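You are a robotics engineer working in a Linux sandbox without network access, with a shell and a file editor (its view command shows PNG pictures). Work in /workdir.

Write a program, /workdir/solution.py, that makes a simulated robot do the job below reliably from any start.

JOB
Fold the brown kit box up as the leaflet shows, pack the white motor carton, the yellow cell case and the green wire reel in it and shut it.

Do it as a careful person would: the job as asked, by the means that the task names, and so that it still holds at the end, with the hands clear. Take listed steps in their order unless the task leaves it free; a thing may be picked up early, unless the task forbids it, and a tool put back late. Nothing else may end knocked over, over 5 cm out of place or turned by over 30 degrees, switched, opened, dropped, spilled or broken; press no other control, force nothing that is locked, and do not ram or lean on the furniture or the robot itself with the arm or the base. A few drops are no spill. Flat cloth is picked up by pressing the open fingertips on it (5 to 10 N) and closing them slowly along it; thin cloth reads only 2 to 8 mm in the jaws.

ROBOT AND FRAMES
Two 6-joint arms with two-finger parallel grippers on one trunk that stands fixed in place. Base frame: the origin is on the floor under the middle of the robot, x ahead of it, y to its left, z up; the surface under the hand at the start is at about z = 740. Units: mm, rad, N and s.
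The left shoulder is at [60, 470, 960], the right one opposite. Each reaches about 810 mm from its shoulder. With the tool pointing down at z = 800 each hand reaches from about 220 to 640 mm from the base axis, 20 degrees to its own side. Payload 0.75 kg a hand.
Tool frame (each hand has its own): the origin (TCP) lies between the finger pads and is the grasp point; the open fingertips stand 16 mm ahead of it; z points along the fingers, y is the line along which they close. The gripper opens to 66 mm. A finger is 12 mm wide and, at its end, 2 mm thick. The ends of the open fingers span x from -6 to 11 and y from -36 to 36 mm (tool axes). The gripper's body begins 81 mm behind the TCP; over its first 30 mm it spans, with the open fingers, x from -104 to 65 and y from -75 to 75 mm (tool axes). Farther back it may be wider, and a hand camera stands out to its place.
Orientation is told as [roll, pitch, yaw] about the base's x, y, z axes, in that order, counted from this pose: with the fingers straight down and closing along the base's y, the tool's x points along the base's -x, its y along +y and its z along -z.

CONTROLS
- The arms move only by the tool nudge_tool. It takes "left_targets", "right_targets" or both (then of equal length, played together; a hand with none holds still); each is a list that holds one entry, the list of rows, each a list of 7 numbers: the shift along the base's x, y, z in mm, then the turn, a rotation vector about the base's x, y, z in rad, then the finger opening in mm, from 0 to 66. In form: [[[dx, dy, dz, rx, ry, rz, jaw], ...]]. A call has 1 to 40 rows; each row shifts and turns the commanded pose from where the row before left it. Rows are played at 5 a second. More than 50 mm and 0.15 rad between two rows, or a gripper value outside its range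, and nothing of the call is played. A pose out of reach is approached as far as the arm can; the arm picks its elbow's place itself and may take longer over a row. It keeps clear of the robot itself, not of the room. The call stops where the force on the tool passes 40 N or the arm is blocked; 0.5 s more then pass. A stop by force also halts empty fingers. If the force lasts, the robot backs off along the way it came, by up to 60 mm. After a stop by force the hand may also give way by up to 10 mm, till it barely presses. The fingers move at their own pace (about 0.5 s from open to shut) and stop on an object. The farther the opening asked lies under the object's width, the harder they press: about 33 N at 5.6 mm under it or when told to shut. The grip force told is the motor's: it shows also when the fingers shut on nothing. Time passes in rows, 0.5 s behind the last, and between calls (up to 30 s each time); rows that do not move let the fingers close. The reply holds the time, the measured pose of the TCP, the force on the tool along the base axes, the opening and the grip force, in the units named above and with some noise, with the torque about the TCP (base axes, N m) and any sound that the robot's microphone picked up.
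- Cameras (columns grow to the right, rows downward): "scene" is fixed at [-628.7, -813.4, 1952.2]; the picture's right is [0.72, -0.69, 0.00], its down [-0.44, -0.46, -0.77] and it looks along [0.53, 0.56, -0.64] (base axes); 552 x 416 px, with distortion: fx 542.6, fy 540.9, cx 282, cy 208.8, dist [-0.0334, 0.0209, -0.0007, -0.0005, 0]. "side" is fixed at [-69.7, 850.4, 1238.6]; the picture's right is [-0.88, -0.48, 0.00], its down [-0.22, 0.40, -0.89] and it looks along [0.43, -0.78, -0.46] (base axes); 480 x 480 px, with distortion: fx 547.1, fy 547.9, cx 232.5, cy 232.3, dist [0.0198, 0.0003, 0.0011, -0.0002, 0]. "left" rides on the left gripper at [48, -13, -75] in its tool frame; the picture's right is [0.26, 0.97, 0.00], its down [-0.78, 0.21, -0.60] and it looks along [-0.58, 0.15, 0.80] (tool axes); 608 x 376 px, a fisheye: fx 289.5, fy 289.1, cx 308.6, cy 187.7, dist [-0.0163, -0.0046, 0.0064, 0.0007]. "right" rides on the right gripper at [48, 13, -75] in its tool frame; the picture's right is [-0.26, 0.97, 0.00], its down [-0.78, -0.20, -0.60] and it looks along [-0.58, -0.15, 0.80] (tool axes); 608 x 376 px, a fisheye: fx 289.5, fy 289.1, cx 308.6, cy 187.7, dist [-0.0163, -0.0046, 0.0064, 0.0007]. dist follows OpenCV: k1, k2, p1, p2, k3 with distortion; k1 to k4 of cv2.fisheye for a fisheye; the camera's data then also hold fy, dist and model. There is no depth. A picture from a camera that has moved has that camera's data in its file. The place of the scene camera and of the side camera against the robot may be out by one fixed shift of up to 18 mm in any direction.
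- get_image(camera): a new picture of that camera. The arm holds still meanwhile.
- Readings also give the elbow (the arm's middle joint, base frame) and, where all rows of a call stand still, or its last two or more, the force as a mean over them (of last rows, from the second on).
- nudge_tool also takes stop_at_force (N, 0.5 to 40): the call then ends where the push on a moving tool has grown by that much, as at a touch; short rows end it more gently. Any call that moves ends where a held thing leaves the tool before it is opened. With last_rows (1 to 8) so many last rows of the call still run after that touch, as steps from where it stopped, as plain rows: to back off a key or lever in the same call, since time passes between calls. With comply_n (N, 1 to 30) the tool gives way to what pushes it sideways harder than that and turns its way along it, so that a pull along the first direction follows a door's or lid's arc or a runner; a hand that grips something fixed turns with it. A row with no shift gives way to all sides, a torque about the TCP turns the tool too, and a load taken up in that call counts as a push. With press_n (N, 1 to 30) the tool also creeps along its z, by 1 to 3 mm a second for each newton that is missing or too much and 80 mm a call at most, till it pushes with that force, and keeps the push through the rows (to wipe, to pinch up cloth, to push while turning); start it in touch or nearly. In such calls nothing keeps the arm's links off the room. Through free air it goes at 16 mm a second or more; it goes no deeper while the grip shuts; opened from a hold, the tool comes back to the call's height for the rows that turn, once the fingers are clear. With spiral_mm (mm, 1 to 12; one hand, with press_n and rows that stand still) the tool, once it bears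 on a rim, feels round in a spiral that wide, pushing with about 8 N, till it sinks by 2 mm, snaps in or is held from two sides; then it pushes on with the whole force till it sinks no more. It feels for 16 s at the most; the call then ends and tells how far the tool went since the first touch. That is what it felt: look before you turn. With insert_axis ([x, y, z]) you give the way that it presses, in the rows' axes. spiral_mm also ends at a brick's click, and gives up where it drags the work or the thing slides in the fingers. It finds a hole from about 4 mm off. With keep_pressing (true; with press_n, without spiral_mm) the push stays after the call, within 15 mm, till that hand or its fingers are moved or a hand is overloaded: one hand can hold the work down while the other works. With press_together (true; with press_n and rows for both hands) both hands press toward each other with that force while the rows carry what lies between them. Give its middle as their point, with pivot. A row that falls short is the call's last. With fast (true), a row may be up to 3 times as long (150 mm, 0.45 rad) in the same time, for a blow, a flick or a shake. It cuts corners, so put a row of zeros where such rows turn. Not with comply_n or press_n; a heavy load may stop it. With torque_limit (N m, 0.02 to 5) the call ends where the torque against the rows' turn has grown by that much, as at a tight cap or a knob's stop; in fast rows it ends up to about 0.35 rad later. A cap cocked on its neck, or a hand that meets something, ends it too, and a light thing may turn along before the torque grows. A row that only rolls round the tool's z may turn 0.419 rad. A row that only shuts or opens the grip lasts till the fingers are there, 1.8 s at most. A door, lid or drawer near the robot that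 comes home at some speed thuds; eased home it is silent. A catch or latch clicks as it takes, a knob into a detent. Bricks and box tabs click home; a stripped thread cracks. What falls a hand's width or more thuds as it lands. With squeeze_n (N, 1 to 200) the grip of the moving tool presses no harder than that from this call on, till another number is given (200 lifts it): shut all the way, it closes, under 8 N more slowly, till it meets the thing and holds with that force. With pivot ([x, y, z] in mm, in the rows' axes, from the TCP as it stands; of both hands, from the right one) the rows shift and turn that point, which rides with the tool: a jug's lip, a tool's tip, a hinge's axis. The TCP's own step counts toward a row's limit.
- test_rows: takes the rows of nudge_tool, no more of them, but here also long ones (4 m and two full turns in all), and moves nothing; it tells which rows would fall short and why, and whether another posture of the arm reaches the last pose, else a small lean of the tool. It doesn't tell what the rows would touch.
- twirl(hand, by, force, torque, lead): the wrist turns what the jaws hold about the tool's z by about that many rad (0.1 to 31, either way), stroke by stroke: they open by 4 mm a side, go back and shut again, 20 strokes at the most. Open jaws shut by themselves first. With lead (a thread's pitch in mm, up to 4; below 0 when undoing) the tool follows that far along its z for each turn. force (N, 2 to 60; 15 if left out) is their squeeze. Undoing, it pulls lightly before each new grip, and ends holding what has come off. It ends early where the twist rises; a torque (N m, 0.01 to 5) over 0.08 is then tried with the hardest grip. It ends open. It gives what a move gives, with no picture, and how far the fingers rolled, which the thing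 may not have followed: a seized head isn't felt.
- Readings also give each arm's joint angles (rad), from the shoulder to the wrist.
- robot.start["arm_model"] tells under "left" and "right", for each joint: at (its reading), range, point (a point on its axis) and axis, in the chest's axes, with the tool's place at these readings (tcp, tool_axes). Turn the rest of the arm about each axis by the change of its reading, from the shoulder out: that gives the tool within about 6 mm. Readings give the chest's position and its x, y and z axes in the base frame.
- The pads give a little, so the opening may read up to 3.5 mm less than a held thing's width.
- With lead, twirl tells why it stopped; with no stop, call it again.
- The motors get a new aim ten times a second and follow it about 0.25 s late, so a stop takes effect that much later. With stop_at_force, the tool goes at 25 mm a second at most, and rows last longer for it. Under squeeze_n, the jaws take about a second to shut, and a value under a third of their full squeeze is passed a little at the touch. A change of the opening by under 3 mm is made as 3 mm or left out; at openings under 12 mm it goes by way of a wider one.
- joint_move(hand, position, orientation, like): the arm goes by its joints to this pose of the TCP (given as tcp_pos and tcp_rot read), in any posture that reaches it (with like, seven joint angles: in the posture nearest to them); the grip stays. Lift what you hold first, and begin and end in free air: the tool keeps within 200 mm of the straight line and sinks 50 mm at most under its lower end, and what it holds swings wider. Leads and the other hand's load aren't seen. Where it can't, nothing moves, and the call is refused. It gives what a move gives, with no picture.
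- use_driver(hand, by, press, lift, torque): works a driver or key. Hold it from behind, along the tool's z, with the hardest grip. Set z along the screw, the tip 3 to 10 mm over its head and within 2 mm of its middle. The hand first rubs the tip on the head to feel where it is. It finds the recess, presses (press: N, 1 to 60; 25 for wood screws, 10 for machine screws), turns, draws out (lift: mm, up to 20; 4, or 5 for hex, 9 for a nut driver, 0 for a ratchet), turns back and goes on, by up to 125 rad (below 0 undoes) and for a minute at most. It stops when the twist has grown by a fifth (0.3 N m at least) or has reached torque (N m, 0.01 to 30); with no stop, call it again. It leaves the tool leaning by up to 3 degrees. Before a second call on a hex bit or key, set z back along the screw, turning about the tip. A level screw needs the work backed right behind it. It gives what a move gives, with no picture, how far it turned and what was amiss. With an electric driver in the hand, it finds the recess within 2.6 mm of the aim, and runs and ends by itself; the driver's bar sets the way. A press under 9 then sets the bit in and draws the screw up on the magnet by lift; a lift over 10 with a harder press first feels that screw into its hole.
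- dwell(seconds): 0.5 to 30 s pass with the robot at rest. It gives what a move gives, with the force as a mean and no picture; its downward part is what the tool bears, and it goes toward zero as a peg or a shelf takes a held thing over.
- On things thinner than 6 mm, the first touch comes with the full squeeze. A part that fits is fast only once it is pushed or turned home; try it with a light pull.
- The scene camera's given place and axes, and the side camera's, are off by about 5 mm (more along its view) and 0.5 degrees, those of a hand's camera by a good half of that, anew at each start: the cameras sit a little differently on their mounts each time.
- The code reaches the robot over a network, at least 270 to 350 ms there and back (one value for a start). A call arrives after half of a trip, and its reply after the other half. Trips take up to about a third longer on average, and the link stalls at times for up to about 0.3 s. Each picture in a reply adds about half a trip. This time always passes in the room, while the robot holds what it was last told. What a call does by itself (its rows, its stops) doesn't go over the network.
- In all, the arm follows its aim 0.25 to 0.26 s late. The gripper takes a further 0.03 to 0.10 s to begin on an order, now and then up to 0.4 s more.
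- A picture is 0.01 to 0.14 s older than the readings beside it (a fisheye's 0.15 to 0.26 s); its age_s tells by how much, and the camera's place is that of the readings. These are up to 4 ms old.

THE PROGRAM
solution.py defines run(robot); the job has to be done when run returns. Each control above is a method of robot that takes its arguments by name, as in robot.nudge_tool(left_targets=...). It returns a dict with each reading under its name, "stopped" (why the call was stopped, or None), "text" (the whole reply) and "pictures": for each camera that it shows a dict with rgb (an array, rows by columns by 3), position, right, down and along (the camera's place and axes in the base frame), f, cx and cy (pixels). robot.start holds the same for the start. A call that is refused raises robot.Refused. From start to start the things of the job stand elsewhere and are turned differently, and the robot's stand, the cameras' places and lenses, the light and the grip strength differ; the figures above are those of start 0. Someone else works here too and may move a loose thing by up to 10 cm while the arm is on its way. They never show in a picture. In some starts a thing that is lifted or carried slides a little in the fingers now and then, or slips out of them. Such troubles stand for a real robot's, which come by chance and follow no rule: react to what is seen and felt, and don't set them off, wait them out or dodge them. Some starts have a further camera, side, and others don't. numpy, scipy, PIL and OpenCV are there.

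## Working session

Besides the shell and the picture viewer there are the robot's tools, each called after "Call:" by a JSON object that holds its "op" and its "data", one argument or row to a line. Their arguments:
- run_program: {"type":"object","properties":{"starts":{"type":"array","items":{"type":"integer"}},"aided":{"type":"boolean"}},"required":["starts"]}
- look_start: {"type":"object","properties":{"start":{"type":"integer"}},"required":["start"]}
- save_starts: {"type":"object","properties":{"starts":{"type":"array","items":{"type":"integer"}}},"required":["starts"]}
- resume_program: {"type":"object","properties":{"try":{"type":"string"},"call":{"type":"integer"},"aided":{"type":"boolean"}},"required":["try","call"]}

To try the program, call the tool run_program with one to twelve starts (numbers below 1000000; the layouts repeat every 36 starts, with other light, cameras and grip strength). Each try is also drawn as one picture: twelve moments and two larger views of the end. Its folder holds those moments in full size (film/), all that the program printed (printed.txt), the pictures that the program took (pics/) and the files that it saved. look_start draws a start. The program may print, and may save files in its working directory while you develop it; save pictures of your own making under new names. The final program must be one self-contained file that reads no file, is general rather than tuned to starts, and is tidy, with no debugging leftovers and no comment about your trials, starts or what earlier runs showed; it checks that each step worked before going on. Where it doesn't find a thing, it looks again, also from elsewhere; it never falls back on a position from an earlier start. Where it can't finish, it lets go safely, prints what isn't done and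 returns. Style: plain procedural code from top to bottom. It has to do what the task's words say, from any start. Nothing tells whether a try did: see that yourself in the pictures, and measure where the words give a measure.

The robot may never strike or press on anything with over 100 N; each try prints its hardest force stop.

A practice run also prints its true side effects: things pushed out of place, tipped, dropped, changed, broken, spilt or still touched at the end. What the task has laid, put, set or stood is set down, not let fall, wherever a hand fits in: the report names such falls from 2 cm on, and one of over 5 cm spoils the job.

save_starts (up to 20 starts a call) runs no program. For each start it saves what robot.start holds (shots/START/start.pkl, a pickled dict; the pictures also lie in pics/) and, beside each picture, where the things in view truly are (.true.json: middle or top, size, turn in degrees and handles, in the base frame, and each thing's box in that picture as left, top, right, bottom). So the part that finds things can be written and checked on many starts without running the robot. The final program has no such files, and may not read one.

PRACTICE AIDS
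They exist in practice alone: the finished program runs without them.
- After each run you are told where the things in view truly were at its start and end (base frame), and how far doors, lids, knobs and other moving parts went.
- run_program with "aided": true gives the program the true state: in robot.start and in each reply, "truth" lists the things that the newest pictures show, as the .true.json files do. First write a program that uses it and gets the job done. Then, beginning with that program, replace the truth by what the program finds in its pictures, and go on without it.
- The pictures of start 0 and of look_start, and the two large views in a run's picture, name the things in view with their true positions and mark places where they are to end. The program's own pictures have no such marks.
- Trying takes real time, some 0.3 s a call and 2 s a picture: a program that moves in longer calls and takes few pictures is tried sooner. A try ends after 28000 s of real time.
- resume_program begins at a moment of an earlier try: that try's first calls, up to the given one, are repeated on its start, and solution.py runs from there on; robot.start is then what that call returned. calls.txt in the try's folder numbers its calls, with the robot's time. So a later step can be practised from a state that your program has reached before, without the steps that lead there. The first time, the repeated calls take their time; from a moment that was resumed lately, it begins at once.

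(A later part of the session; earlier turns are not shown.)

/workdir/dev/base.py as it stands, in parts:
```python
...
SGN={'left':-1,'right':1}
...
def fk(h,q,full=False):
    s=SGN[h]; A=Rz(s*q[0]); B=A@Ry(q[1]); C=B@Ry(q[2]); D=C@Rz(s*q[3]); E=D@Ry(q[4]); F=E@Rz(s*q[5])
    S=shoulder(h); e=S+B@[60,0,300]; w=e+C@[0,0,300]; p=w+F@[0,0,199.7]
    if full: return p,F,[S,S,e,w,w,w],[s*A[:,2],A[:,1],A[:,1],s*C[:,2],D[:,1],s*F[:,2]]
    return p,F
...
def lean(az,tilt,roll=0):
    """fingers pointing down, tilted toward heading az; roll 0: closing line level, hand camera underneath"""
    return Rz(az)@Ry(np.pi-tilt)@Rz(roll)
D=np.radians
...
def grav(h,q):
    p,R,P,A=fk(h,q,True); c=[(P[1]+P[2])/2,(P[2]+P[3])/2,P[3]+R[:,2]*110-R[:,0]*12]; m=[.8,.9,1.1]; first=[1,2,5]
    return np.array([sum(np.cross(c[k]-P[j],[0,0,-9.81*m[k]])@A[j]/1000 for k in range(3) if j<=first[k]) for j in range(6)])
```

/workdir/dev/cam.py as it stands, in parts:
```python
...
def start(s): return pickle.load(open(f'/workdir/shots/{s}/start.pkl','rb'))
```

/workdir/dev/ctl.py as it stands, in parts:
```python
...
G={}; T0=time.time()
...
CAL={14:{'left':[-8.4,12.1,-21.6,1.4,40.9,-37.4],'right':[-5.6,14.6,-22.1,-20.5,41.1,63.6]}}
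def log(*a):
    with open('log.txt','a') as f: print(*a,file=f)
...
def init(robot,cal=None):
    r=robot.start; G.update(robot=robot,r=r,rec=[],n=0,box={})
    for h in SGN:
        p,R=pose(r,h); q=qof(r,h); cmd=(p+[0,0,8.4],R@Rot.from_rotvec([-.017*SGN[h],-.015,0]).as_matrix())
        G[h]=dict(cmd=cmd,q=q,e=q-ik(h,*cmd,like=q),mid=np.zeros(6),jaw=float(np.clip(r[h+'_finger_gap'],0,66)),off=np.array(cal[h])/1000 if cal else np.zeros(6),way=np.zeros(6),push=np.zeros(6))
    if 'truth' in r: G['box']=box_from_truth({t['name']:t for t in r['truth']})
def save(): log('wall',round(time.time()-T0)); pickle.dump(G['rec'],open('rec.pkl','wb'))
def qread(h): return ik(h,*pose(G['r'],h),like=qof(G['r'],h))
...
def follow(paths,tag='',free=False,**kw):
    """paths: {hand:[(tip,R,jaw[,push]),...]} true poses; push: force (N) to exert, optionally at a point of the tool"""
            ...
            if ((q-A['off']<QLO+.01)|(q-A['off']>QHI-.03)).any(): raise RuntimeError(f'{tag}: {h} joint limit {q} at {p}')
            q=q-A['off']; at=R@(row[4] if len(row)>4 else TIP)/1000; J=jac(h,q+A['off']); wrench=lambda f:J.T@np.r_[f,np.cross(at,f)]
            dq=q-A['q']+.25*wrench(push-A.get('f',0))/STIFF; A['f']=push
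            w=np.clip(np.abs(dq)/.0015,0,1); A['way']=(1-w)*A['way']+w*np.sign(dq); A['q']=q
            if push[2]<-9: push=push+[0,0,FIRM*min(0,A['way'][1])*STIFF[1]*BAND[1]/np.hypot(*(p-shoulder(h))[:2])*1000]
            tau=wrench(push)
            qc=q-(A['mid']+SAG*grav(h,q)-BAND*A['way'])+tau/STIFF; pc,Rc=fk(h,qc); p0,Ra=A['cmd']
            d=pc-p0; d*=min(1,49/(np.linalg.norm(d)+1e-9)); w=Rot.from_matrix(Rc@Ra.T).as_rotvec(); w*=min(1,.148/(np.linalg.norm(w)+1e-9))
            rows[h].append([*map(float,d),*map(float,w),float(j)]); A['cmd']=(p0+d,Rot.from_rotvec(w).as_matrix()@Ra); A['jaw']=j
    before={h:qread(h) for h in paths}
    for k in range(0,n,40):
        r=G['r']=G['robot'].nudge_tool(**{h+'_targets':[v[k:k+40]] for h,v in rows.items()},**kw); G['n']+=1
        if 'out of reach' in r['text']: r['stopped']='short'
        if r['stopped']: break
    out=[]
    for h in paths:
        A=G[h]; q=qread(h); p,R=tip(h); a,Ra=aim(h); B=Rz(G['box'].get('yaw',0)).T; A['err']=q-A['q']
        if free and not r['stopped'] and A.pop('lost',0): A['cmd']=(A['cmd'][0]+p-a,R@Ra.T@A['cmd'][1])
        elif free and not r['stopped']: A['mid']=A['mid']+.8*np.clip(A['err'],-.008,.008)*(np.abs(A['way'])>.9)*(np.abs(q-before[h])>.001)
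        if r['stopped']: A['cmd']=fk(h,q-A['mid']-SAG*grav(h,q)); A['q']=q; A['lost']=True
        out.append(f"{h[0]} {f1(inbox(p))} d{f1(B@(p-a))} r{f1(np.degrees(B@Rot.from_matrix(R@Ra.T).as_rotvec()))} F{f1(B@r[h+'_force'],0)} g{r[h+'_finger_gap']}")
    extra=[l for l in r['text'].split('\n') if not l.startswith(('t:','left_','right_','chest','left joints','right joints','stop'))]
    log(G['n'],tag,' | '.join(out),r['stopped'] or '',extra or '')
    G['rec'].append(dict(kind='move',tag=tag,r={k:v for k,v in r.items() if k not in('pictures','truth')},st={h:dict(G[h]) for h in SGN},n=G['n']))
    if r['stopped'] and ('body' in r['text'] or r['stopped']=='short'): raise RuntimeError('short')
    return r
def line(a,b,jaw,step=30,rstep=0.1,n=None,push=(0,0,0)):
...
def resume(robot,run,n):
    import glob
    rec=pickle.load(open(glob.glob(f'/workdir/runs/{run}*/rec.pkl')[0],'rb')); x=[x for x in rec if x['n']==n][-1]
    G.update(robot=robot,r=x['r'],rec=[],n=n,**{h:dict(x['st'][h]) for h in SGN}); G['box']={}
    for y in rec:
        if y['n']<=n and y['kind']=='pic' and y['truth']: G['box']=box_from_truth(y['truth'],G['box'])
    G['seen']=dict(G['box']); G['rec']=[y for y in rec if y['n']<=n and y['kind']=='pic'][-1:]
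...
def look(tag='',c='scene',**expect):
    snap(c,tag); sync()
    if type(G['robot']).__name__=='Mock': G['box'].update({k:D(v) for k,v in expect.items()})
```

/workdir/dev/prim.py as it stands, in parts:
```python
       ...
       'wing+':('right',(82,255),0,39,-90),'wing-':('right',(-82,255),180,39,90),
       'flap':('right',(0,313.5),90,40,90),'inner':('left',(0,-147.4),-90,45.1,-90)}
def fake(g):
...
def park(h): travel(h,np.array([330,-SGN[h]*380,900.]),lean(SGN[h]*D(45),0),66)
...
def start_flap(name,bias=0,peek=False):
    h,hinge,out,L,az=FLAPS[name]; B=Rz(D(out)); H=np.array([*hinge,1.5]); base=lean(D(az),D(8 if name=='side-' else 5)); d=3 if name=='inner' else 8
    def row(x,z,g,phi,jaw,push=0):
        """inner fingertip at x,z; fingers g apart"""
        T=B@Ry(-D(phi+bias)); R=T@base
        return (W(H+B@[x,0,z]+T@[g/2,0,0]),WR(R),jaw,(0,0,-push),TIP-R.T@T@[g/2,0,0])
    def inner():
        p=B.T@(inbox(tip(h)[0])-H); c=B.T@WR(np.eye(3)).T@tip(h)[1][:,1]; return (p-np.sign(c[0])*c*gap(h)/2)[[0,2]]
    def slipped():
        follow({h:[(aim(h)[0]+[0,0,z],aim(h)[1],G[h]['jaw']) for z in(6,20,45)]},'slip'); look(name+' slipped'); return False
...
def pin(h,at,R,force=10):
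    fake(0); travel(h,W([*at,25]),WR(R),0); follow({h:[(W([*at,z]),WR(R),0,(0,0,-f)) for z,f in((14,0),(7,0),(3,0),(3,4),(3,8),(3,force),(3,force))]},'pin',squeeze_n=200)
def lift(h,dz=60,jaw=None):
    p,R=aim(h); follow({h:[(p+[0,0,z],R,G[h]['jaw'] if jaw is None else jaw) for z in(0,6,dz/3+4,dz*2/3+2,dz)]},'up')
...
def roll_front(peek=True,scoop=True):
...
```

```bash
cd /workdir; cat dev/boxm.py dev/cam.py dev/mock.py dev/sheet.py dev/l2.sh dev/lg.py
```

```text
from base import *
from cam import proj_c, camRt
from scipy.ndimage import gaussian_filter1d, map_coordinates
# panel: parent, hinge point, hinge axis, outline (anticlockwise), kind of each outline edge (o free edge, h own hinge, - skip)
def _panels():
    P={'base':(None,None,None,[(86.5,-91.5),(86.5,91.5),(-86.5,91.5),(-86.5,-91.5)],'----'),
     'front':('base',(0,-91.5),(-1,0),[(87.5,-91.5),(-87.5,-91.5),(-87.5,-140.5),(87.5,-140.5)],'hc-c'),
     'top':('front',(0,-140.5),(-1,0),[(83,-140.5),(-83,-140.5),(-83,-147.4),(83,-147.4)],'----'),
     'inner':('top',(0,-147.4),(-1,0),[(83,-147.4),(-83,-147.4),(-83,-192.5),(-64,-192.5),(-61,-196),(-29,-196),(-26,-192.5),(26,-192.5),(29,-196),(61,-196),(64,-192.5),(83,-192.5)],'-oo-o-o-o-oo'),
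     'back':('base',(0,91.5),(1,0),[(-87.5,91.5),(87.5,91.5),(87.5,140.6),(-87.5,140.6)],'hc-c'),
     'lid':('back',(0,140.6),(1,0),[(-82,140.6),(82,140.6),(82,313.5),(-82,313.5)],'h---'),
     'flap':('lid',(0,313.5),(1,0),[(-76,313.5),(76,313.5),(66,353.7),(-66,353.7)],'hooo')}
    for s,n in((1,'+'),(-1,'-')):
        for name,par,pt,ax,poly,kind in(
          ('side','base',(86.5,0),(0,-1),[(86.5,88),(86.5,-88),(135.5,-88),(135.5,88)],'h-o-'),
          ('fear','side'+n,(0,-88),(-1,0),[(133.5,-88),(89.5,-88),(89.5,-147),(122,-147),(133.5,-126)],'hcooo'),
          ('bear','side'+n,(0,88),(1,0),[(89.5,88),(134.5,88),(134.5,125),(122,143.5),(89.5,143.5)],'hoooc'),
          ('wing','lid',(82,0),(0,-1),[(82,303),(82,147),(95,151),(110,168),(121,190),(121,292)],'h-oooo')):
            poly=[(s*x,y) for x,y in poly]
            if s<0: poly=[poly[1],poly[0]]+poly[:1:-1]; kind=kind[0]+kind[:0:-1]
            P[name+n]=(par,(s*pt[0],pt[1]),(ax[0],s*ax[1]),poly,kind)
    return P
PANELS=_panels(); HINGES=[n for n in PANELS if n!='base']
def rod(a,t):
    K=np.array([[0,-a[2],a[1]],[a[2],0,-a[0]],[-a[1],a[0],0]]); return np.eye(3)+np.sin(t)*K+(1-np.cos(t))*K@K
def placed(box):
    """box: dict x,y,yaw + hinge angles (rad). Returns for each panel R,t mapping flat (X,Y,Z above mid plane) to base frame"""
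    T={'base':(Rz(box['yaw']),np.array([box['x'],box['y'],741.5]))}
    for n,(par,pt,ax,_,_) in PANELS.items():
        if par:
            R,t=T[par]; H=rod((*ax,0),box.get(n,0.)); o=np.array([*pt,0.]); T[n]=(R@H,t+R@(o-H@o))
    return T
TN={'side+':'right side','side-':'left side','fear+':'right front ear','fear-':'left front ear','bear+':'right back ear','bear-':'left back ear','wing+':'right lid wing','wing-':'left lid wing','front':'front wall','top':'wall top','inner':'inner wall','back':'back wall','lid':'lid','flap':'lid flap'}
def box_from_truth(T,old=None):
    b=dict(old or {}); t=T.get('brown kit box')
    if t is None: return b
    b.update(x=t['centre'][0],y=t['centre'][1],yaw=D(t['yaw'])); A=[(0,0)]; Bp=[t['centre'][:2]]
    for n,v in TN.items():
        if 'brown kit box '+v in T: b[n]=D(T['brown kit box '+v]['now'])
    PV={'side+':(86.5,0),'side-':(-86.5,0),'front':(0,-91.5),'back':(0,91.5),'lid':(0,140.6),'flap':(0,313.5),'top':(0,-140.5),'inner':(0,-147.4),'fear+':(111.8,-88),'fear-':(-111.8,-88),'bear+':(111.8,88),'bear-':(-111.8,88),'wing+':(82,227.3),'wing-':(-82,227.3)}
    P=placed({**b,'x':0,'y':0,'yaw':0})
    for n,v in PV.items():
        k='brown kit box '+TN[n]
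        if k in T and all('brown kit box '+TN[m] in T for m in chain(n)): R,o=P[n]; A.append((R@[*v,0]+o)[:2]); Bp.append(T[k]['pivot'][:2])
    A=np.array(A,float); Bp=np.array(Bp,float)
    if len(A)>3:
        a=A-A.mean(0); c=Bp-Bp.mean(0); y=np.arctan2((a[:,0]*c[:,1]-a[:,1]*c[:,0]).sum(),(a*c).sum()); o=Bp.mean(0)-Rz(y)[:2,:2]@A.mean(0); b.update(x=o[0],y=o[1],yaw=y)
    return b
def chain(n):
    out=[]
    while n!='base': out.append(n); n=PANELS[n][0]
    return out
def draw(p,box,cam=None,k=1,col=(0,255,255)):
    R,t=cam or camRt(p); im=cv2.resize(p['rgb'][:,:,::-1],None,fx=k,fy=k,interpolation=cv2.INTER_CUBIC); T=placed(box)
    for n,(_,_,_,poly,_) in PANELS.items():
        a=np.array(poly+poly[:1],float); Q=np.concatenate([np.linspace(a[i],a[i+1],10) for i in range(len(poly))]); Q=(np.c_[Q,np.full(len(Q),1.5)]@T[n][0].T+T[n][1]-t)@R
        if (Q[:,2]>-20).all(): cv2.polylines(im,[(((proj_c(p,Q)+.5)*k-.5)*8).astype(np.int32)],False,col,1,cv2.LINE_AA,3)
    return im
import numpy as np, cv2, json, pickle, glob
def loadpic(path):
    p=json.load(open(path.replace('.png','.json'))); p['rgb']=cv2.imread(path)[:,:,::-1].copy(); return p
def camRt(p):
    R=np.array([p['right'],p['down'],p['along']],float).T
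    u,_,vt=np.linalg.svd(R); return u@vt,np.array(p['position'],float)
def proj_c(p,Q):
    Q=np.asarray(Q,float); d=p['dist']
    if p['model']=='fisheye':
        r=np.hypot(Q[...,0],Q[...,1])+1e-9; th=np.arctan2(r,Q[...,2]); t2=th*th
        s=th*(1+t2*(d[0]+t2*(d[1]+t2*(d[2]+t2*d[3]))))/r
        x,y=Q[...,0]*s,Q[...,1]*s
    else:
        z=np.maximum(Q[...,2],1e-3); a,b=Q[...,0]/z,Q[...,1]/z; r2=np.minimum(a*a+b*b,2.0)
        k=1+r2*(d[0]+r2*(d[1]+r2*d[4]))
        x=a*k+2*d[2]*a*b+d[3]*(r2+2*a*a); y=b*k+d[2]*(r2+2*b*b)+2*d[3]*a*b
    return np.stack([p['f']*x+p['cx'],p['fy']*y+p['cy']],-1)
def proj(p,P):
    R,t=camRt(p); return proj_c(p,(np.asarray(P,float)-t)@R)
def topdown(p,x0,x1,y0,y1,res=1.0,z=741):
    # picture: up = +x, left = +y
    X,Y=np.meshgrid(np.arange(x1,x0,-res),np.arange(y1,y0,-res),indexing='ij')
    uv=proj(p,np.stack([X,Y,np.full_like(X,z,dtype=float)],-1)).astype(np.float32)
    return cv2.remap(p['rgb'],uv[...,0],uv[...,1],cv2.INTER_LINEAR)
def truth(s):
    T={}
    for f in glob.glob(f'/workdir/shots/{s}/pics/*.true.json'):
        for t in json.load(open(f))['things']: T[t['name']]=t
    return T
def start(s): return pickle.load(open(f'/workdir/shots/{s}/start.pkl','rb'))
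import sys,runpy,os,json,glob,copy
sys.path.insert(0,'/workdir/dev')
from base import *
import cam,coll
class Mock:
    class Refused(Exception): pass
    def __init__(s,st,T):
        s.start=dict(st); s.start['truth']=s.T=T; s.P={h:pose(st,h) for h in SGN}; s.q={h:qof(st,h) for h in SGN}; s.n=0; s.t=0; s.j={h:66 for h in SGN}
    def rep(s):
        r={k:v for k,v in s.start.items() if k!='pictures'}; r['text']=''; r['t']=round(s.t,1); r['pictures']={}
        for h in SGN: r[h+'_tcp_pos']=list(s.P[h][0]); r[h+'_tcp_rot']=list(R2rpy(s.P[h][1])); r[h+'_joint angles']=list(np.insert(s.q[h],2,0)); r[h+'_finger_gap']=s.j[h]
        return r
    def nudge_tool(s,**kw):
        s.n+=1; H=[h for h in SGN if kw.get(h+'_targets')]; n=len(kw[H[0]+'_targets'][0]); assert 1<=n<=40; s.t+=n*.2; bad=set(); worst=(99,)
        for i in range(n):
            for h in H:
                r=kw[h+'_targets'][0][i]
                assert np.linalg.norm(r[:3])<=50 and np.linalg.norm(r[3:6])<=.15 and 0<=r[6]<=66,(s.n,r)
                p,R=s.P[h]; s.P[h]=(p+r[:3],Rot.from_rotvec(r[3:6]).as_matrix()@R); q=ik(h,*s.P[h],like=s.q[h]); s.j[h]=max(r[6],getattr(s,'fake',0))
                if q is None: bad.add(h+' reach'); continue
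                if (q<QLO+.02).any() or (q>QHI-.02).any(): bad.add(h+' limit%s'%np.where((q<QLO+.02)|(q>QHI-.02))[0])
                if np.abs(q-s.q[h]).max()>.4: bad.add(h+' fast')
                if abs(q[4])<.2: bad.add(h+' singular')
                s.q[h]=q
            C={h:coll.parts(h,*s.P[h],s.j[h]) for h in SGN}; g=coll.handgap(C['left'],C['right']); worst=min(worst,g)
            for h in H:
                for k,v in C[h].items():
                    if k[0]!='f' and v[:,2].min()<748: bad.add(f'{h} {k} low')
        if worst[0]<20: bad.add('hands %.0f %s %s'%worst)
        if bad: print('call',s.n,bad,*[s.q[h].round(1) for h in H])
        return s.rep()
    def dwell(s,seconds): s.n+=1; return s.rep()
    def get_image(s,camera): s.n+=1; return dict(pictures={camera:s.start['pictures'][camera]},truth=s.T,text='')
if __name__=='__main__':
    n=int(sys.argv[1]); os.makedirs('/tmp/mock',exist_ok=True); os.chdir('/tmp/mock'); open('log.txt','w')
    st=cam.start(n); T=list(cam.truth(n).values())
    if len(sys.argv)>2:
        rec=pickle.load(open(glob.glob(f'/workdir/runs/{sys.argv[2]}*/rec.pkl')[0],'rb')); x=[x for x in rec if x['n']==int(sys.argv[3])][-1]; st={**st,**x['r']}
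        for h in SGN: st[h+'_tcp_pos']=x['st'][h]['cmd'][0]; st[h+'_tcp_rot']=R2rpy(x['st'][h]['cmd'][1])
    m=Mock(st,T); runpy.run_path('/workdir/solution.py')['run'](m); print('ok',m.n,'calls',m.t)
import sys,pickle,glob,cv2,numpy as np
d=sorted(glob.glob('/workdir/runs/*'))[-1] if sys.argv[1]=='-' else glob.glob(f'/workdir/runs/{sys.argv[1]}*')[0]
R=[x for x in pickle.load(open(d+'/rec.pkl','rb')) if x['kind']=='pic']
sel=[int(a) for a in sys.argv[2:]]; R=[x for x in R if not sel or x['n'] in sel]; ims=[]
sys.path.insert(0,'/workdir/dev'); import cam
for x in R:
    im=x['pic']['rgb'][:,:,::-1]
    if x['cam'] in SGN if False else x['cam'] in('left','right'): im=cv2.resize(im[::-1,::-1][76:,64:544],(480,300))
    else:
        b=x['truth'].get('brown kit box',{}).get('centre',[400,0,740]); p=x['pic']; u,v=cam.proj(p,np.array(b)+[0,0,25]); w=p['f']/np.linalg.norm(np.array(b)-p['position'])*270
        k=240/w; im=cv2.warpAffine(im,np.array([[k,0,240-k*u],[0,k,150-k*v]]),(480,300),flags=cv2.INTER_CUBIC)
    im=im.copy(); cv2.putText(im,f"{x['n']} {x['tag']}",(4,14),0,.5,(0,255,255),1); ims.append(im)
c=3 if len(ims)>4 else 2
ims+=[0*ims[0]]*(-len(ims)%c); cv2.imwrite('/workdir/m.png',np.vstack([np.hstack(ims[i:i+c]) for i in range(0,len(ims),c)]))
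python /workdir/dev/lg.py "${1:-.}" | grep -v ' go \| up \| refind ' | sed "s/\[''\]//;${2:-s/x/x/}" | cut -c1-${W:-170}
import sys,glob,re
d=sorted(glob.glob('/workdir/runs/*'))[-1]; pat=sys.argv[1] if len(sys.argv)>1 else '.'
for l in open(d+'/log.txt'):
    if re.search(pat,l): print(re.sub(r'\.0\b','',l.rstrip()).replace(' scene','')[:230])
```

```bash
cd /workdir; cat runs/038_start14/log.txt | cut -c1-260; ls runs/038_start14 runs/038_start14/pics; cat dev/flatfit.py dev/coll.py
```

```text
229 sweep l [-2.5 -86.1 54.7] d[-2.5 1.8 3.3] r[0.5 0.4 0.3] F[3 -5 6] g50.2  
230 PIC scene sweep [418.0, 73.0, 741.0] -180.0 0 side+=90.8 side-=88.3 fear+=89.4 fear-=89.2 bear+=87.3 bear-=88.8 front=85.5 top=13.1 inner=71.6
231 fork l [0.8 -79.6 29.8] d[0.8 0.3 -1.8] r[-0.1 -0.3 -0.2] F[5 -6 5] g34.2  
232 PIC scene fork [418.0, 73.0, 741.0] -180.0 0 side+=90.8 side-=88.6 fear+=89.4 fear-=89.2 bear+=87.3 bear-=88.8 front=84.8 top=11.7 inner=119.4
233 fork l [1.1 -82.0 22.6] d[1.1 -0.6 -0.4] r[-0.2 -0.5 -0.1] F[1 -1 5] g19.8 stopped in row 6 (left hand): the held thing left the tool; the commanded pose is now the measured one 
234 PIC scene fork [418.0, 73.0, 741.0] -180.0 0 side+=90.8 side-=89.7 fear+=90.0 fear-=89.9 bear+=87.3 bear-=88.8 front=90.5 top=16.4 inner=137.6
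235 clamp l [-0.0 -85.2 21.7] d[-0.0 2.9 3.7] r[0.5 0.3 -0.2] F[-4 6 2] g16.7  
236 PIC scene clamp [419.0, 74.0, 742.0] 180.0 0 side+=90.8 side-=90.0 fear+=90.1 fear-=90.0 bear+=87.3 bear-=88.8 front=90.6 top=27.3 inner=133.7
237 seat l [-0.7 -88.9 16.1] d[-0.7 -0.8 4.1] r[0.1 0.2 -0.2] F[6 -6 23] g9.9  
238 PIC scene seat [419.0, 74.0, 741.0] 180.0 0 side+=91.0 side-=90.4 fear+=90.0 fear-=90.0 bear+=87.3 bear-=88.8 front=90.6 top=54.2 inner=123.1
239 off l [0.0 -90.4 89.5] d[0.0 -2.4 -0.5] r[-0.0 -0.1 0.1] F[-1 1 -5] g31.2  
240 PIC scene rolled [420.0, 85.0, 741.0] -179.0 0 side+=91.0 side-=89.8 fear+=88.1 fear-=88.1 bear+=87.1 bear-=88.5 front=51.8 top=25.4 inner=77.1
241 up r [-10.6 18.5 102.8] d[-13.3 -17.3 39.8] r[-3.9 2.4 -0.7] F[0 0 -4] g0.0  
242 refind l [1.8 -77.9 119.7] d[0.4 -2.1 -5.3] r[-0.1 -0.3 0.2] F[-1 2 3] g31.2  
243 go l [88.0 -294.1 162.9] d[0.7 1.8 2.9] r[-0.2 0.7 -0.1] F[-8 3 -1] g66.1  
244 go r [83.7 449.6 204.7] d[-10.8 -14.5 44.7] r[5.1 0.8 0.5] F[-7 -4 -0] g65.7  
245 PIC scene end [420.0, 85.0, 741.0] -179.0 0 side+=91.0 side-=89.8 fear+=88.1 fear-=88.1 wing+=95.9 wing-=96.2 front=51.8 top=25.4 inner=77.1 flap=99.0
wall 101
runs/038_start14:
calls.txt
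film
film.png
log.txt
pics
printed.txt
rec.pkl
solution.py

runs/038_start14/pics:
281_scene.json
281_scene.png
283_scene.json
283_scene.png
285_scene.json
285_scene.png
287_scene.json
287_scene.png
289_scene.json
289_scene.png
291_scene.json
291_scene.png
293_scene.json
293_scene.png
298_scene.json
298_scene.png
from boxm import *
def flat_marks(ds=9):
    segs=[]
    for n,(_,_,_,poly,kind) in PANELS.items():
        for i,k in enumerate(kind):
            if k in'oh': segs.append((poly[i],poly[(i+1)%len(poly)],k))
    segs+=[((-80,-144),(80,-144),'h')]
    for s in(1,-1): segs+=[((s*88.5,-92),(s*88.5,-140),'c'),((s*88.5,92),(s*88.5,140),'c'),((s*26,-84.6),(s*64,-84.6),'c')]
    P=[];T=[];K=[]
    for a,b,k in segs:
        a=np.array(a,float);b=np.array(b,float);L=np.linalg.norm(b-a);n=max(1,int(L/ds))
        for i in range(n): P.append(a+(b-a)*(i+.5)/n); T.append((b-a)/L); K.append(k)
    return np.array(P),np.array(T),np.array(K)
MP,MT,MK=flat_marks(); MN=MT[:,::-1]*[1,-1]
def channels(p):
    f=np.log(p['rgb'].astype(np.float32)+4); lum=f.mean(2); hue=cv2.GaussianBlur(f[...,0]+f[...,2]-2*f[...,1],(0,0),1.)
    r=cv2.GaussianBlur(p['rgb'].astype(np.float32),(0,0),1.); warm=((r[...,0]-r[...,2])>0.13*r[...,0]+6)&(r[...,0]>np.percentile(r[...,0],85)*.33)
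    ok=cv2.morphologyEx(warm.astype(np.uint8),cv2.MORPH_CLOSE,np.ones((9,9),np.uint8)); ok=cv2.erode(ok,np.ones((5,5),np.uint8))
    return lum,hue,ok
def responses(p,ch,R,t,W,ds=.5):
    """R,t: camera in the blank's frame (z=0 the table)"""
    lum,hue,okm=ch; s=np.arange(-W-10,W+10.1,ds); a=np.linspace(-4.5,4.5,7)
    z=np.where((MK=='o')&(((t[:2]-MP)*MN).sum(1)>0),0.5,3.)
    Q=MP[:,None,None]+s[None,:,None,None]*MN[:,None,None]+a[None,None,:,None]*MT[:,None,None]
    uv=proj_c(p,(np.concatenate([Q,np.broadcast_to(z[:,None,None,None],Q.shape[:-1]+(1,))],-1)-t)@R); co=[uv[...,1],uv[...,0]]
    L=map_coordinates(lum,co,order=1,mode='nearest').mean(2); H=map_coordinates(hue,co,order=1,mode='nearest').mean(2); ok=map_coordinates(okm,co,order=0).min(2)
    m=len(s)//2; px=np.linalg.norm(uv[:,m+2,3]-uv[:,m-2,3],axis=1)/(4*ds)
    g=lambda v,sg,o:gaussian_filter1d(v,sg/ds,axis=1,order=o,mode='nearest')*(sg/ds)**o*2.5
    r=np.where((MK=='o')[:,None],np.minimum(np.abs(g(L,1.2,1)),.2)/.12*.5+np.clip(-g(H,2.,1)/.06,-1,1)*.7+np.clip(g(L,2,1)/.15,-.5,.5)*.4,np.where((MK=='h')[:,None],np.clip(g(L,2.,2)/.06,-1,1.3),np.clip(g(L,1.3,2)/.15,-1,1.5)))
    ok=cv2.erode(ok,np.ones((1,int(8/ds)+1),np.uint8))>0
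    keep=np.abs(s)<=W
    return s[keep],np.where(ok,r,0)[:,keep],ok[:,keep],px,z
def fit_flat(p,R,t,prior=(.05,10.),sched=((26,(14,10,7,5)),(12,(5,3.5,2.5)),(6,(2.5,2,1.5))),show=False):
    ch=channels(p); R0_,t0=R,t
    for W,sigs in sched:
        s,r,ok,px,z=responses(p,ch,R,t,W); use=(ok.mean(1)>.5)&(px>.25); P=np.c_[MP,z][use]; N=np.c_[MN,0*z][use]; r=r[use]; px=px[use]; Ra,ta=R,t
        if use.sum()<10: return None
        rays=(P[:,None]+s[None,:,None]*N[:,None]-ta)@Ra
        for sg in sigs:
            for it in range(3):
                d=rays@R.T; H=t+d*((P[:,2:3]-t[2])/d[...,2])[...,None]; e=((H-P[:,None])*N[:,None]).sum(2)
                sd=np.maximum(sg,.8/px)[:,None]; w=np.exp(4*np.minimum(r,1.1)+1.5*r-.5*(e/sd)**2)*(r>.15); tot=w.sum(1); conf=tot/(tot+6*sd[:,0]/.5)
                w=w/(tot[:,None]+1e-9); em=(w*e).sum(1); var=(w*e*e).sum(1)-em**2; dm=(w[...,None]*d).sum(1)+1e-9; v=dm*((P[:,2]-t[2])/dm[:,2])[:,None]
                n2=N-np.outer((N*dm).sum(1)/dm[:,2],[0,0,1]); J=np.c_[np.cross(v,n2),n2]
                wt=conf/(.15*var+.3**2+(.4/px)**2+(.25*sg)**2)
                Pi=np.diag([prior[0]**-2]*3+[prior[1]**-2]*3); x0=np.r_[Rot.from_matrix(R@R0_.T).as_rotvec(),t-t0]
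                A=J.T@(wt[:,None]*J)+Pi; x=-np.linalg.solve(A,J.T@(wt*em)+Pi@x0)
                R=Rot.from_rotvec(x[:3]).as_matrix()@R; t=t+x[3:]
    return dict(R=R,t=t,A=A-Pi,n=int(use.sum()),good=float(conf.sum()),em=em,use=use,conf=conf,px=px)
def cam_in_box(p,box):
    R,t=camRt(p); B=Rz(box['yaw']); return B.T@R,B.T@(t-[box['x'],box['y'],740])
def fit_multi(p,box):
    R,t=cam_in_box(p,box); best=None
    for d in([0,0,0],[9,0,0],[-9,0,0],[0,9,0],[0,-9,0]):
        f=fit_flat(p,R,t+d)
        if f and(best is None or f['good']>best['good']): best=f
    return best
from boxm import *
def _box(lo,hi,ds=12):
    g=[np.linspace(a,b,max(2,int((b-a)/ds)+2)) for a,b in zip(lo,hi)]; P=np.stack(np.meshgrid(*g,indexing='ij'),-1).reshape(-1,3)
    return P[((P==lo)|(P==hi)).any(1)]
def _finger():
    out=[]
    for z in list(np.arange(16,-20,-3.))+list(np.arange(-20,-80,-6.)):
        x0=np.interp(-z,[-16,55,62,80],[-2,-31,-24,-24]); x1=np.interp(-z,[-16,25,45,58,64,80],[8,19,26,26,18,18]); y0=np.interp(-z,[-16,5,70],[0,0,6]); y1=np.interp(-z,[-16,30,45,80],[2,23,27,28])
        for x in np.linspace(x0,x1,4): out+=[(x,y0,z),(x,y1,z)]
        out+=[(x0,(y0+y1)/2,z),(x1,(y0+y1)/2,z)]
    return np.array(out)
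FING=_finger()
BODY={'rail':_box([-42,-77,-108],[-5,77,-74]),'body':_box([-42,-22,-140],[26,22,-81]),'d405':np.r_[_box([-106,-24,-140],[-62,24,-88]),_box([-120,-24,-140],[-100,24,-110])],'wrist':_box([-35,-35,-225],[35,35,-140],20)}
def parts(h,p,R,jaw):
    """p: TCP"""
    d=dict(BODY); d['eye']=_box([24,13*SGN[h]-12,-97],[64,13*SGN[h]+12,-73]); d['f+']=FING+[0,jaw/2,0]; d['f-']=FING*[1,-1,1]-[0,jaw/2,0]
    return {k:v@R.T+p for k,v in d.items()}
from scipy.spatial import cKDTree
def handgap(a,b):
    A=np.concatenate(list(a.values())); na=np.concatenate([[k]*len(v) for k,v in a.items()]); B=np.concatenate(list(b.values())); nb=np.concatenate([[k]*len(v) for k,v in b.items()])
    d,j=cKDTree(B).query(A); i=d.argmin(); return d[i],na[i],nb[j[i]]
```

```bash
cd /workdir; python dev/sheet.py 038 && echo ok; cat runs/038_start14/calls.txt | tail -30 | cut -c1-200; cat shots/14/pics/*scene.true.json | head -c 5000
```

```text
ok
216 620.7 s nudge_tool
217 626.9 s nudge_tool
218 630.5 s nudge_tool
219 630.8 s get_image
220 633.8 s nudge_tool
221 635.2 s nudge_tool
222 635.5 s get_image
223 639.0 s nudge_tool
224 645.2 s nudge_tool
225 647.5 s nudge_tool
226 651.1 s nudge_tool
227 655.8 s nudge_tool
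228 656.1 s get_image
229 660.7 s nudge_tool
230 661.0 s get_image
231 663.8 s nudge_tool
232 664.2 s get_image
233 666.9 s nudge_tool
234 667.2 s get_image
235 669.2 s nudge_tool
236 669.5 s get_image
237 671.9 s nudge_tool
238 672.2 s get_image
239 674.9 s nudge_tool
240 675.2 s get_image
241 677.2 s nudge_tool
242 679.5 s nudge_tool
243 682.8 s nudge_tool
244 689.2 s nudge_tool
245 689.5 s get_image
{"time_s": 0.0, "things": [{"name": "brown kit box", "centre": [398.0, -18.0, 741.0], "size": [173.0, 183.0, 3.0], "yaw": 173.0, "tilt": 0, "foot_top_z": [740.0, 743.0], "box": [236, 199, 313, 261]}, {"name": "white motor carton", "centre": [512.0, 276.0, 755.0], "size": [78.0, 36.0, 30.0], "yaw": -154.0, "tilt": 0, "foot_top_z": [740.0, 770.0], "box": [311, 147, 339, 167]}, {"name": "brown kit box inside", "top": [398.0, -20.0, 743.0], "size": [146.0, 146.0], "yaw": 173.0}, {"name": "yellow cell case", "centre": [334.0, -409.0, 751.0], "size": [74.0, 42.0, 22.0], "yaw": -22.0, "tilt": 0, "foot_top_z": [740.0, 762.0], "box": [208, 340, 245, 373]}, {"name": "green wire reel", "centre": [361.0, 366.0, 754.0], "size": [54.0, 54.0, 28.0], "yaw": 20.0, "tilt": 0, "foot_top_z": [740.0, 768.0], "box": [272, 125, 289, 135]}, {"name": "brown kit box back wall", "centre": [385.0, -133.0, 741.0], "moves": "turns", "axis": [-0.99, 0.11, 0.0], "pivot": [387.0, -109.0, 741.0], "now": -0.0, "shut_open": [90.0, 0.0], "box": [232, 248, 300, 276]}, {"name": "brown kit box right back ear", "centre": [274.0, -120.0, 741.0], "handles": [[276.0, -142.0, 741.0]], "moves": "turns", "axis": [-0.99, 0.11, 0.0], "pivot": [277.0, -93.0, 741.0], "now": 0.0, "shut_open": [90.0, 0.0], "box": [216, 243, 236, 264]}, {"name": "brown kit box right front ear", "centre": [301.0, 111.0, 741.0], "handles": [[308.0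, 134.0, 741.0]], "moves": "turns", "axis": [0.99, -0.11, 0.0], "pivot": [297.0, 82.0, 741.0], "now": -0.0, "shut_open": [90.0, 0.0], "box": [239, 183, 259, 199]}, {"name": "brown kit box inner wall", "centre": [418.0, 153.0, 741.0], "handles": [[420.0, 168.0, 741.0]], "moves": "turns", "axis": [0.99, -0.11, 0.0], "pivot": [415.0, 128.0, 741.0], "now": 0.0, "shut_open": [90.0, 0.0], "box": [261, 175, 318, 195]}, {"name": "brown kit box wall top", "centre": [415.0, 125.0, 741.0], "moves": "turns", "axis": [0.99, -0.11, 0.0], "pivot": [414.0, 122.0, 741.0], "now": -0.0, "shut_open": [90.0, 0.0], "box": [260, 186, 317, 196]}, {"name": "brown kit box front wall", "centre": [411.0, 98.0, 741.0], "moves": "turns", "axis": [0.99, -0.11, 0.0], "pivot": [408.0, 73.0, 741.0], "now": -0.0, "shut_open": [90.0, 0.0], "box": [255, 187, 318, 210]}, {"name": "brown kit box lid", "centre": [372.0, -244.0, 741.0], "moves": "turns", "axis": [-0.99, 0.11, 0.0], "pivot": [382.0, -158.0, 741.0], "now": 0.0, "shut_open": [90.0, 0.0], "box": [211, 262, 295, 336]}, {"name": "brown kit box right lid wing", "centre": [271.0, -235.0, 741.0], "handles": [[256.0, -245.0, 741.0]], "moves": "turns", "axis": [0.11, 0.99, 0.0], "pivot": [290.0, -234.0, 741.0], "now": 0.0, "shut_open": [90.0, 0.0], "box": [198, 264, 232, 317]}, {"name": "brown kit box right side", "centre": [288.0, -5.0, 741.0], "moves": "turns", "axis": [0.11, 0.99, 0.0], "pivot": [312.0, -8.0, 741.0], "now": 0.0, "shut_open": [90.0, 0.0], "box": [220, 196, 255, 247]}, {"name": "brown kit box left back ear", "centre": [495.0, -146.0, 741.0], "handles": [[483.0, -165.0, 741.0]], "moves": "turns", "axis": [-0.99, 0.11, 0.0], "pivot": [499.0, -118.0, 741.0], "now": 0.0, "shut_open": [90.0, 0.0], "box": [298, 259, 318, 280]}, {"name": "brown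 kit box left lid wing", "centre": [472.0, -259.0, 741.0], "handles": [[485.0, -271.0, 741.0]], "moves": "turns", "axis": [-0.11, -0.99, 0.0], "pivot": [453.0, -253.0, 741.0], "now": 0.0, "shut_open": [90.0, 0.0], "box": [280, 277, 307, 333]}]}
```

View /workdir/m.png

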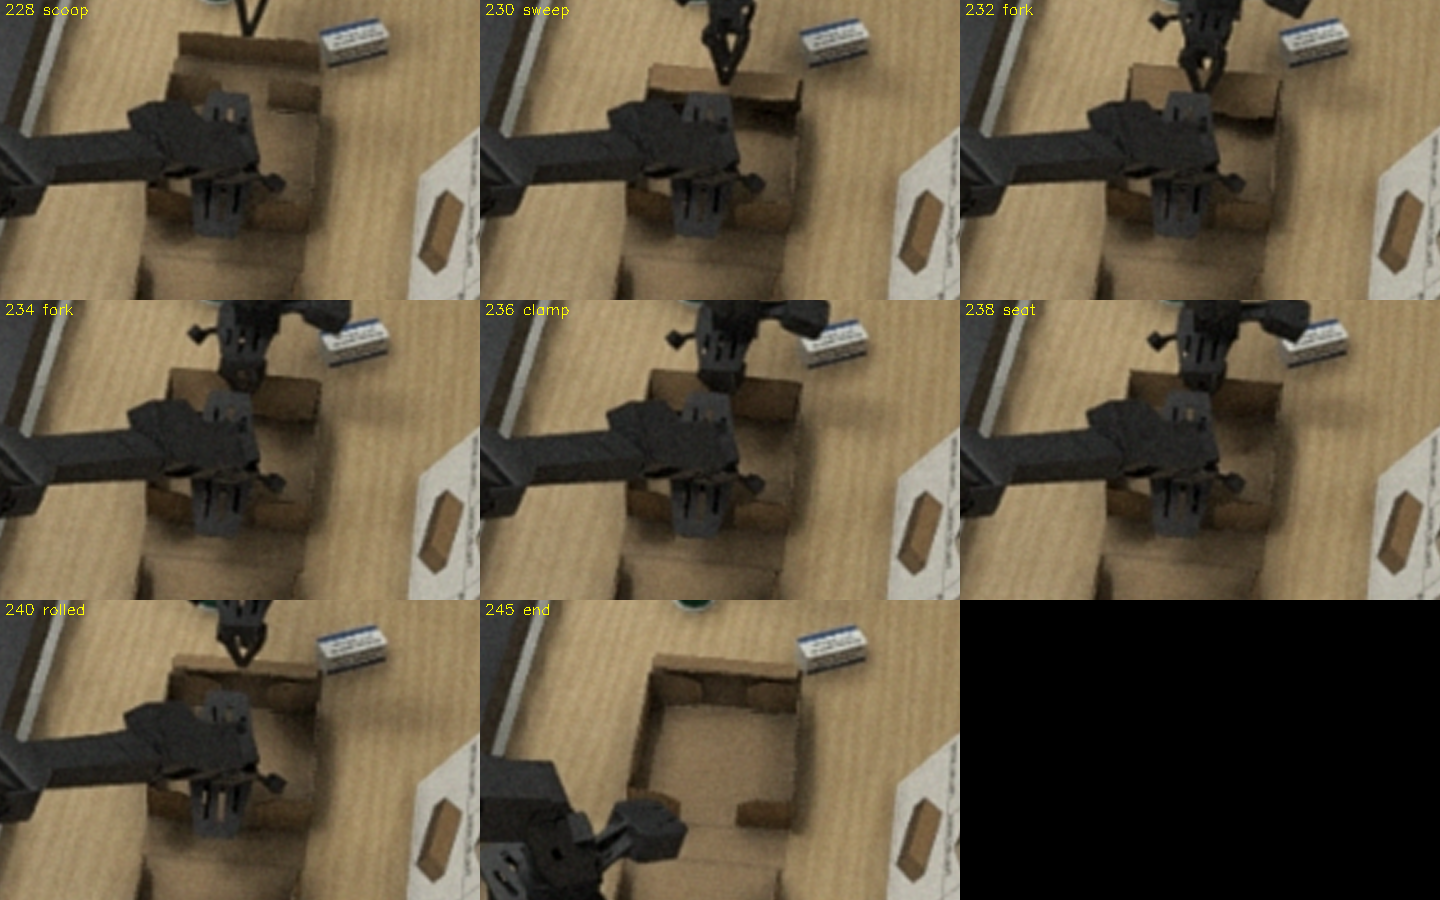

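```bash
cd /workdir; python - <<'E'
import re
s=open('dev/prim.py').read()
s=s.replace("'inner':('left',(0,-147.4),-90,45.1,-90)}","'inner':('left',(0,-147.4),-90,45.1,-90),'top':('left',(0,-140.5),-90,52,-90)}")
s=s.replace("d=3 if name=='inner' else 8","d={'inner':3,'top':6}.get(name,8)")
open('dev/prim.py','w').write(s)
E
cat runs/037_start14/solution.py; grep -n "" runs/037_start14/log.txt | sed -n '/ 208 \|:208 /,$p' | cut -c1-220 | head -30
cat > solution.py <<'E'
import sys; sys.path.insert(0,'/workdir/dev')
from prim import *
def run(robot):
    resume(robot,'037',210) if robot.start['t']>0 else init(robot,CAL[14])
    try: main()
    except RuntimeError as e: log('stop',e); print(e)
    finally: save()
def main():
    for b in(-.7,-1.2,0):
        if start_flap('top',b,True): break
    pin('right',(0,25),lean(D(-90),D(35),D(-90)),14)
    roll_front(); lift('right'); park('left'); park('right'); look('end')
E
python dev/mock.py 14 037 210
```

```text
import sys; sys.path.insert(0,'/workdir/dev')
from prim import *
def run(robot):
    resume(robot,'036',156) if robot.start['t']>0 else init(robot,CAL[14])
    try: main()
    except RuntimeError as e: log('stop',e); print(e)
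    finally: save()
def main():
    push_over('wing+',peek=True); park('left'); drag(410,85,np.pi); look()
    pin('right',(0,225),lean(D(-100),D(10),D(-90)),8)
    for n in('fear+','fear-'): fold_ear(n)
    lift('right'); park('left'); pin('left',(0,-165),lean(D(100),D(10),D(90)),8)
    for n in('bear+','bear-'): fold_ear(n)
    lift('left'); park('right'); look()
    any(start_flap('inner',t,True) for t in(-.7,-1.2,0)); park('left')
    pin('right',(0,25),lean(D(-90),D(35),D(-90)),14)
    roll_front(); lift('right'); park('left'); park('right'); look('end')
45:208 up l [0.3 -165.5 63.9] d[-1.8 0.7 0.9] r[0.0 0.5 0.1] F[1 -2 -5] g0.0  
46:209 go r [92.6 463.3 162.3] d[-0.3 -0.7 2.3] r[-0.3 0.3 -0.1] F[-8 -4 -2] g66.1  
47:210 PIC scene  [415.0, 85.0, 742.0] -179.0 0 side+=90.8 side-=89.8 fear+=87.5 fear-=88.0 bear+=87.7 bear-=89.2 wing+=96.0 flap=99.3
48:211 go l [1.0 -170.8 10.6] d[1.0 -0.5 -2.4] r[-0.3 -0.3 -0.0] F[-1 -0 3] g56.2  
49:212 butt l [-0.4 -168.8 1.9] d[-0.4 -4.4 -0.3] r[-0.3 -0.9 0.4] F[10 -9 7] g50.5  
50:213 pinch l [-0.6 -169.8 3.7] d[-0.6 -5.4 -1.2] r[-0.5 -1.1 0.0] F[11 -11 22] g44.1  
51:214 lift l [0.6 -167.4 11.2] d[0.6 -0.3 -0.5] r[0.1 -0.8 0.4] F[6 -7 17] g44.1  
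52:215 PIC scene inner lifted [416.0, 84.0, 741.0] -179.0 0 side+=90.8 side-=89.8 fear+=87.5 fear-=88.0 bear+=87.6 bear-=89.1 wing+=95.9 top=4.9 inner=21.8 flap=99.2
53:216 regrip l [-1.1 -172.4 0.7] d[-1.1 -2.1 -1.2] r[-0.3 -0.4 0.3] F[-0 0 15] g55.9  
54:217 squeeze l [0.0 -170.2 1.0] d[0.0 0.2 -0.9] r[0.1 -0.5 0.2] F[-0 3 21] g43.3  
55:218 lever l [2.1 -162.6 21.7] d[2.1 0.7 2.8] r[0.6 -0.7 1.6] F[7 -7 22] g36.1  
56:219 PIC scene inner levered [415.0, 83.0, 741.0] -179.0 0 side+=92.0 side-=89.7 fear+=93.4 fear-=87.9 bear+=87.5 bear-=88.9 top=8.8 inner=42.2 flap=99.2
57:220 off l [-3.3 -167.8 74.4] d[-3.3 1.5 3.2] r[0.1 0.3 0.0] F[1 0 -5] g49.8  
58:221 up l [-3.3 -248.8 100.1] d[-1.9 0.4 3.9] r[-0.0 0.1 0.0] F[-7 3 -3] g49.8  
59:222 PIC scene inner rest [417.0, 74.0, 742.0] -179.0 0 side+=91.5 side-=89.7 fear+=87.6 fear-=85.4 wing+=95.9 wing-=96.2 top=-1.4 inner=13.5 flap=99.1
60:223 go l [84.1 -307.4 164.1] d[-0.2 -0.6 4.1] r[0.0 0.2 0.3] F[-7 3 -1] g65.7  
61:224 go r [-0.0 23.1 25.5] d[-0.0 -1.9 0.5] r[0.0 0.3 -0.0] F[7 5 4] g0.0  
62:225 pin r [1.7 23.5 2.0] d[1.7 -1.5 -1.0] r[0.1 0.3 0.7] F[1 -1 16] g0.0  
63:226 go l [-0.9 -209.3 9.5] d[-0.9 -1.8 -2.5] r[0.0 0.1 -0.2] F[5 -2 4] g0.0  
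64:227 scoop l [-0.8 -127.3 71.5] d[-0.8 2.2 5.5] r[0.6 0.5 -0.2] F[1 -4 -3] g0.0  
65:228 PIC scene scoop [418.0, 73.0, 741.0] -180.0 0 side+=91.2 side-=89.6 fear+=87.6 fear-=85.4 bear+=87.3 bear-=88.8 front=35.7 top=14.5 inner=55.1
66:229 sweep l [-0.6 -76.4 58.3] d[-0.6 4.0 2.5] r[0.7 0.5 -0.2] F[3 -5 7] g36.9  
67:230 PIC scene sweep [418.0, 73.0, 741.0] -180.0 0 side+=90.9 side-=88.3 fear+=89.5 fear-=89.4 bear+=87.3 bear-=88.8 front=87.8 top=12.4 inner=68.1
68:231 fork l [-1.2 -72.4 55.7] d[-1.2 7.0 32.7] r[11.6 0.7 -0.4] F[-2 1 6] g36.5 stopped in row 7 (left hand): the force on the tool passed its limit at 40 N (the readings are from after the stop); the commanded pose is
69:232 PIC scene fork [419.0, 73.0, 741.0] 180.0 0 side+=90.4 side-=87.9 fear+=105.0 fear-=105.1 bear+=87.3 bear-=88.8 front=91.0 top=11.3 inner=70.7
70:233 clamp l [-11.0 -74.5 48.9] d[-11.0 13.6 33.9] r[3.0 3.2 0.3] F[-2 4 27] g7.6  
71:234 PIC scene clamp [428.0, 61.0, 742.0] 180.0 0 side+=90.5 side-=88.4 fear+=89.9 fear-=89.9 bear+=87.2 bear-=88.7 front=90.4 top=5.0 inner=138.3
72:235 off l [1.4 -88.9 88.3] d[1.4 -0.9 -1.7] r[-0.0 -0.1 0.4] F[1 -0 -4] g29.6  
73:236 PIC scene rolled [421.0, 64.0, 741.0] -179.0 0 side+=90.5 side-=89.5 fear+=87.7 fear-=88.1 bear+=87.2 bear-=88.7 front=50.4 top=1.5 inner=74.3
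74:237 up r [-12.4 -4.0 102.0] d[-15.6 -18.8 39.0] r[-3.8 2.6 -1.0] F[1 1 -4] g0.0  
call 14 {'right rail low'} [ 0.9  1.   1.2  0.7  0.6 -2.8]
ok 33 calls 50.2
```

```bash
cd /workdir; python - <<'E'
s=open('dev/ctl.py').read()
s=s.replace("A['jaw']=j\n    before","A['jaw']=j; A['last']=row\n    before")
s=s.replace("""        if r['stopped']: A['cmd']=fk(h,q-A['mid']-SAG*grav(h,q)); A['q']=q; A['lost']=True
""","")
s=s.replace("""    extra=[l for l in r['text'].split('\\n') if not l.startswith(('t:','left_','right_','chest','left joints','right joints','stop'))]
    log(G['n'],tag,' | '.join(out),r['stopped'] or '',extra or '')
    G['rec'].append(dict(kind='move',tag=tag,r={k:v for k,v in r.items() if k not in('pictures','truth')},st={h:dict(G[h]) for h in SGN},n=G['n']))
    if r['stopped'] and ('body'""","""    if r['stopped']:
        for h in SGN: A=G[h]; q=qread(h); A['cmd']=fk(h,q-A['mid']-SAG*grav(h,q)); A['q']=q; A['lost']=True
    extra=[l for l in r['text'].split('\\n') if l and not l.startswith(('t:','left_','right_','chest','left joints','right joints','stop'))]
    log(G['n'],tag,' | '.join(out),(r['stopped'] or '')[:70],extra or '')
    G['rec'].append(dict(kind='move',tag=tag,r={k:v for k,v in r.items() if k not in('pictures','truth')},st={h:dict(G[h]) for h in SGN},n=G['n']))
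    if r['stopped'] and 'left the tool' in r['stopped']:
        done=k+int(r['stopped'].split('row ')[1].split()[0])
        return follow({**{h:[G[h]['last']] for h in SGN if 'last' in G[h]},**{h:v[done:] or v[-1:] for h,v in paths.items()}},tag+'+',**kw)
    if r['stopped'] and ('body'""")
open('dev/ctl.py','w').write(s)
E
python dev/mock.py 14 037 210
```

```text
call 14 {'right rail low'} [ 0.9  1.   1.2  0.7  0.6 -2.8]
ok 33 calls 50.2
```

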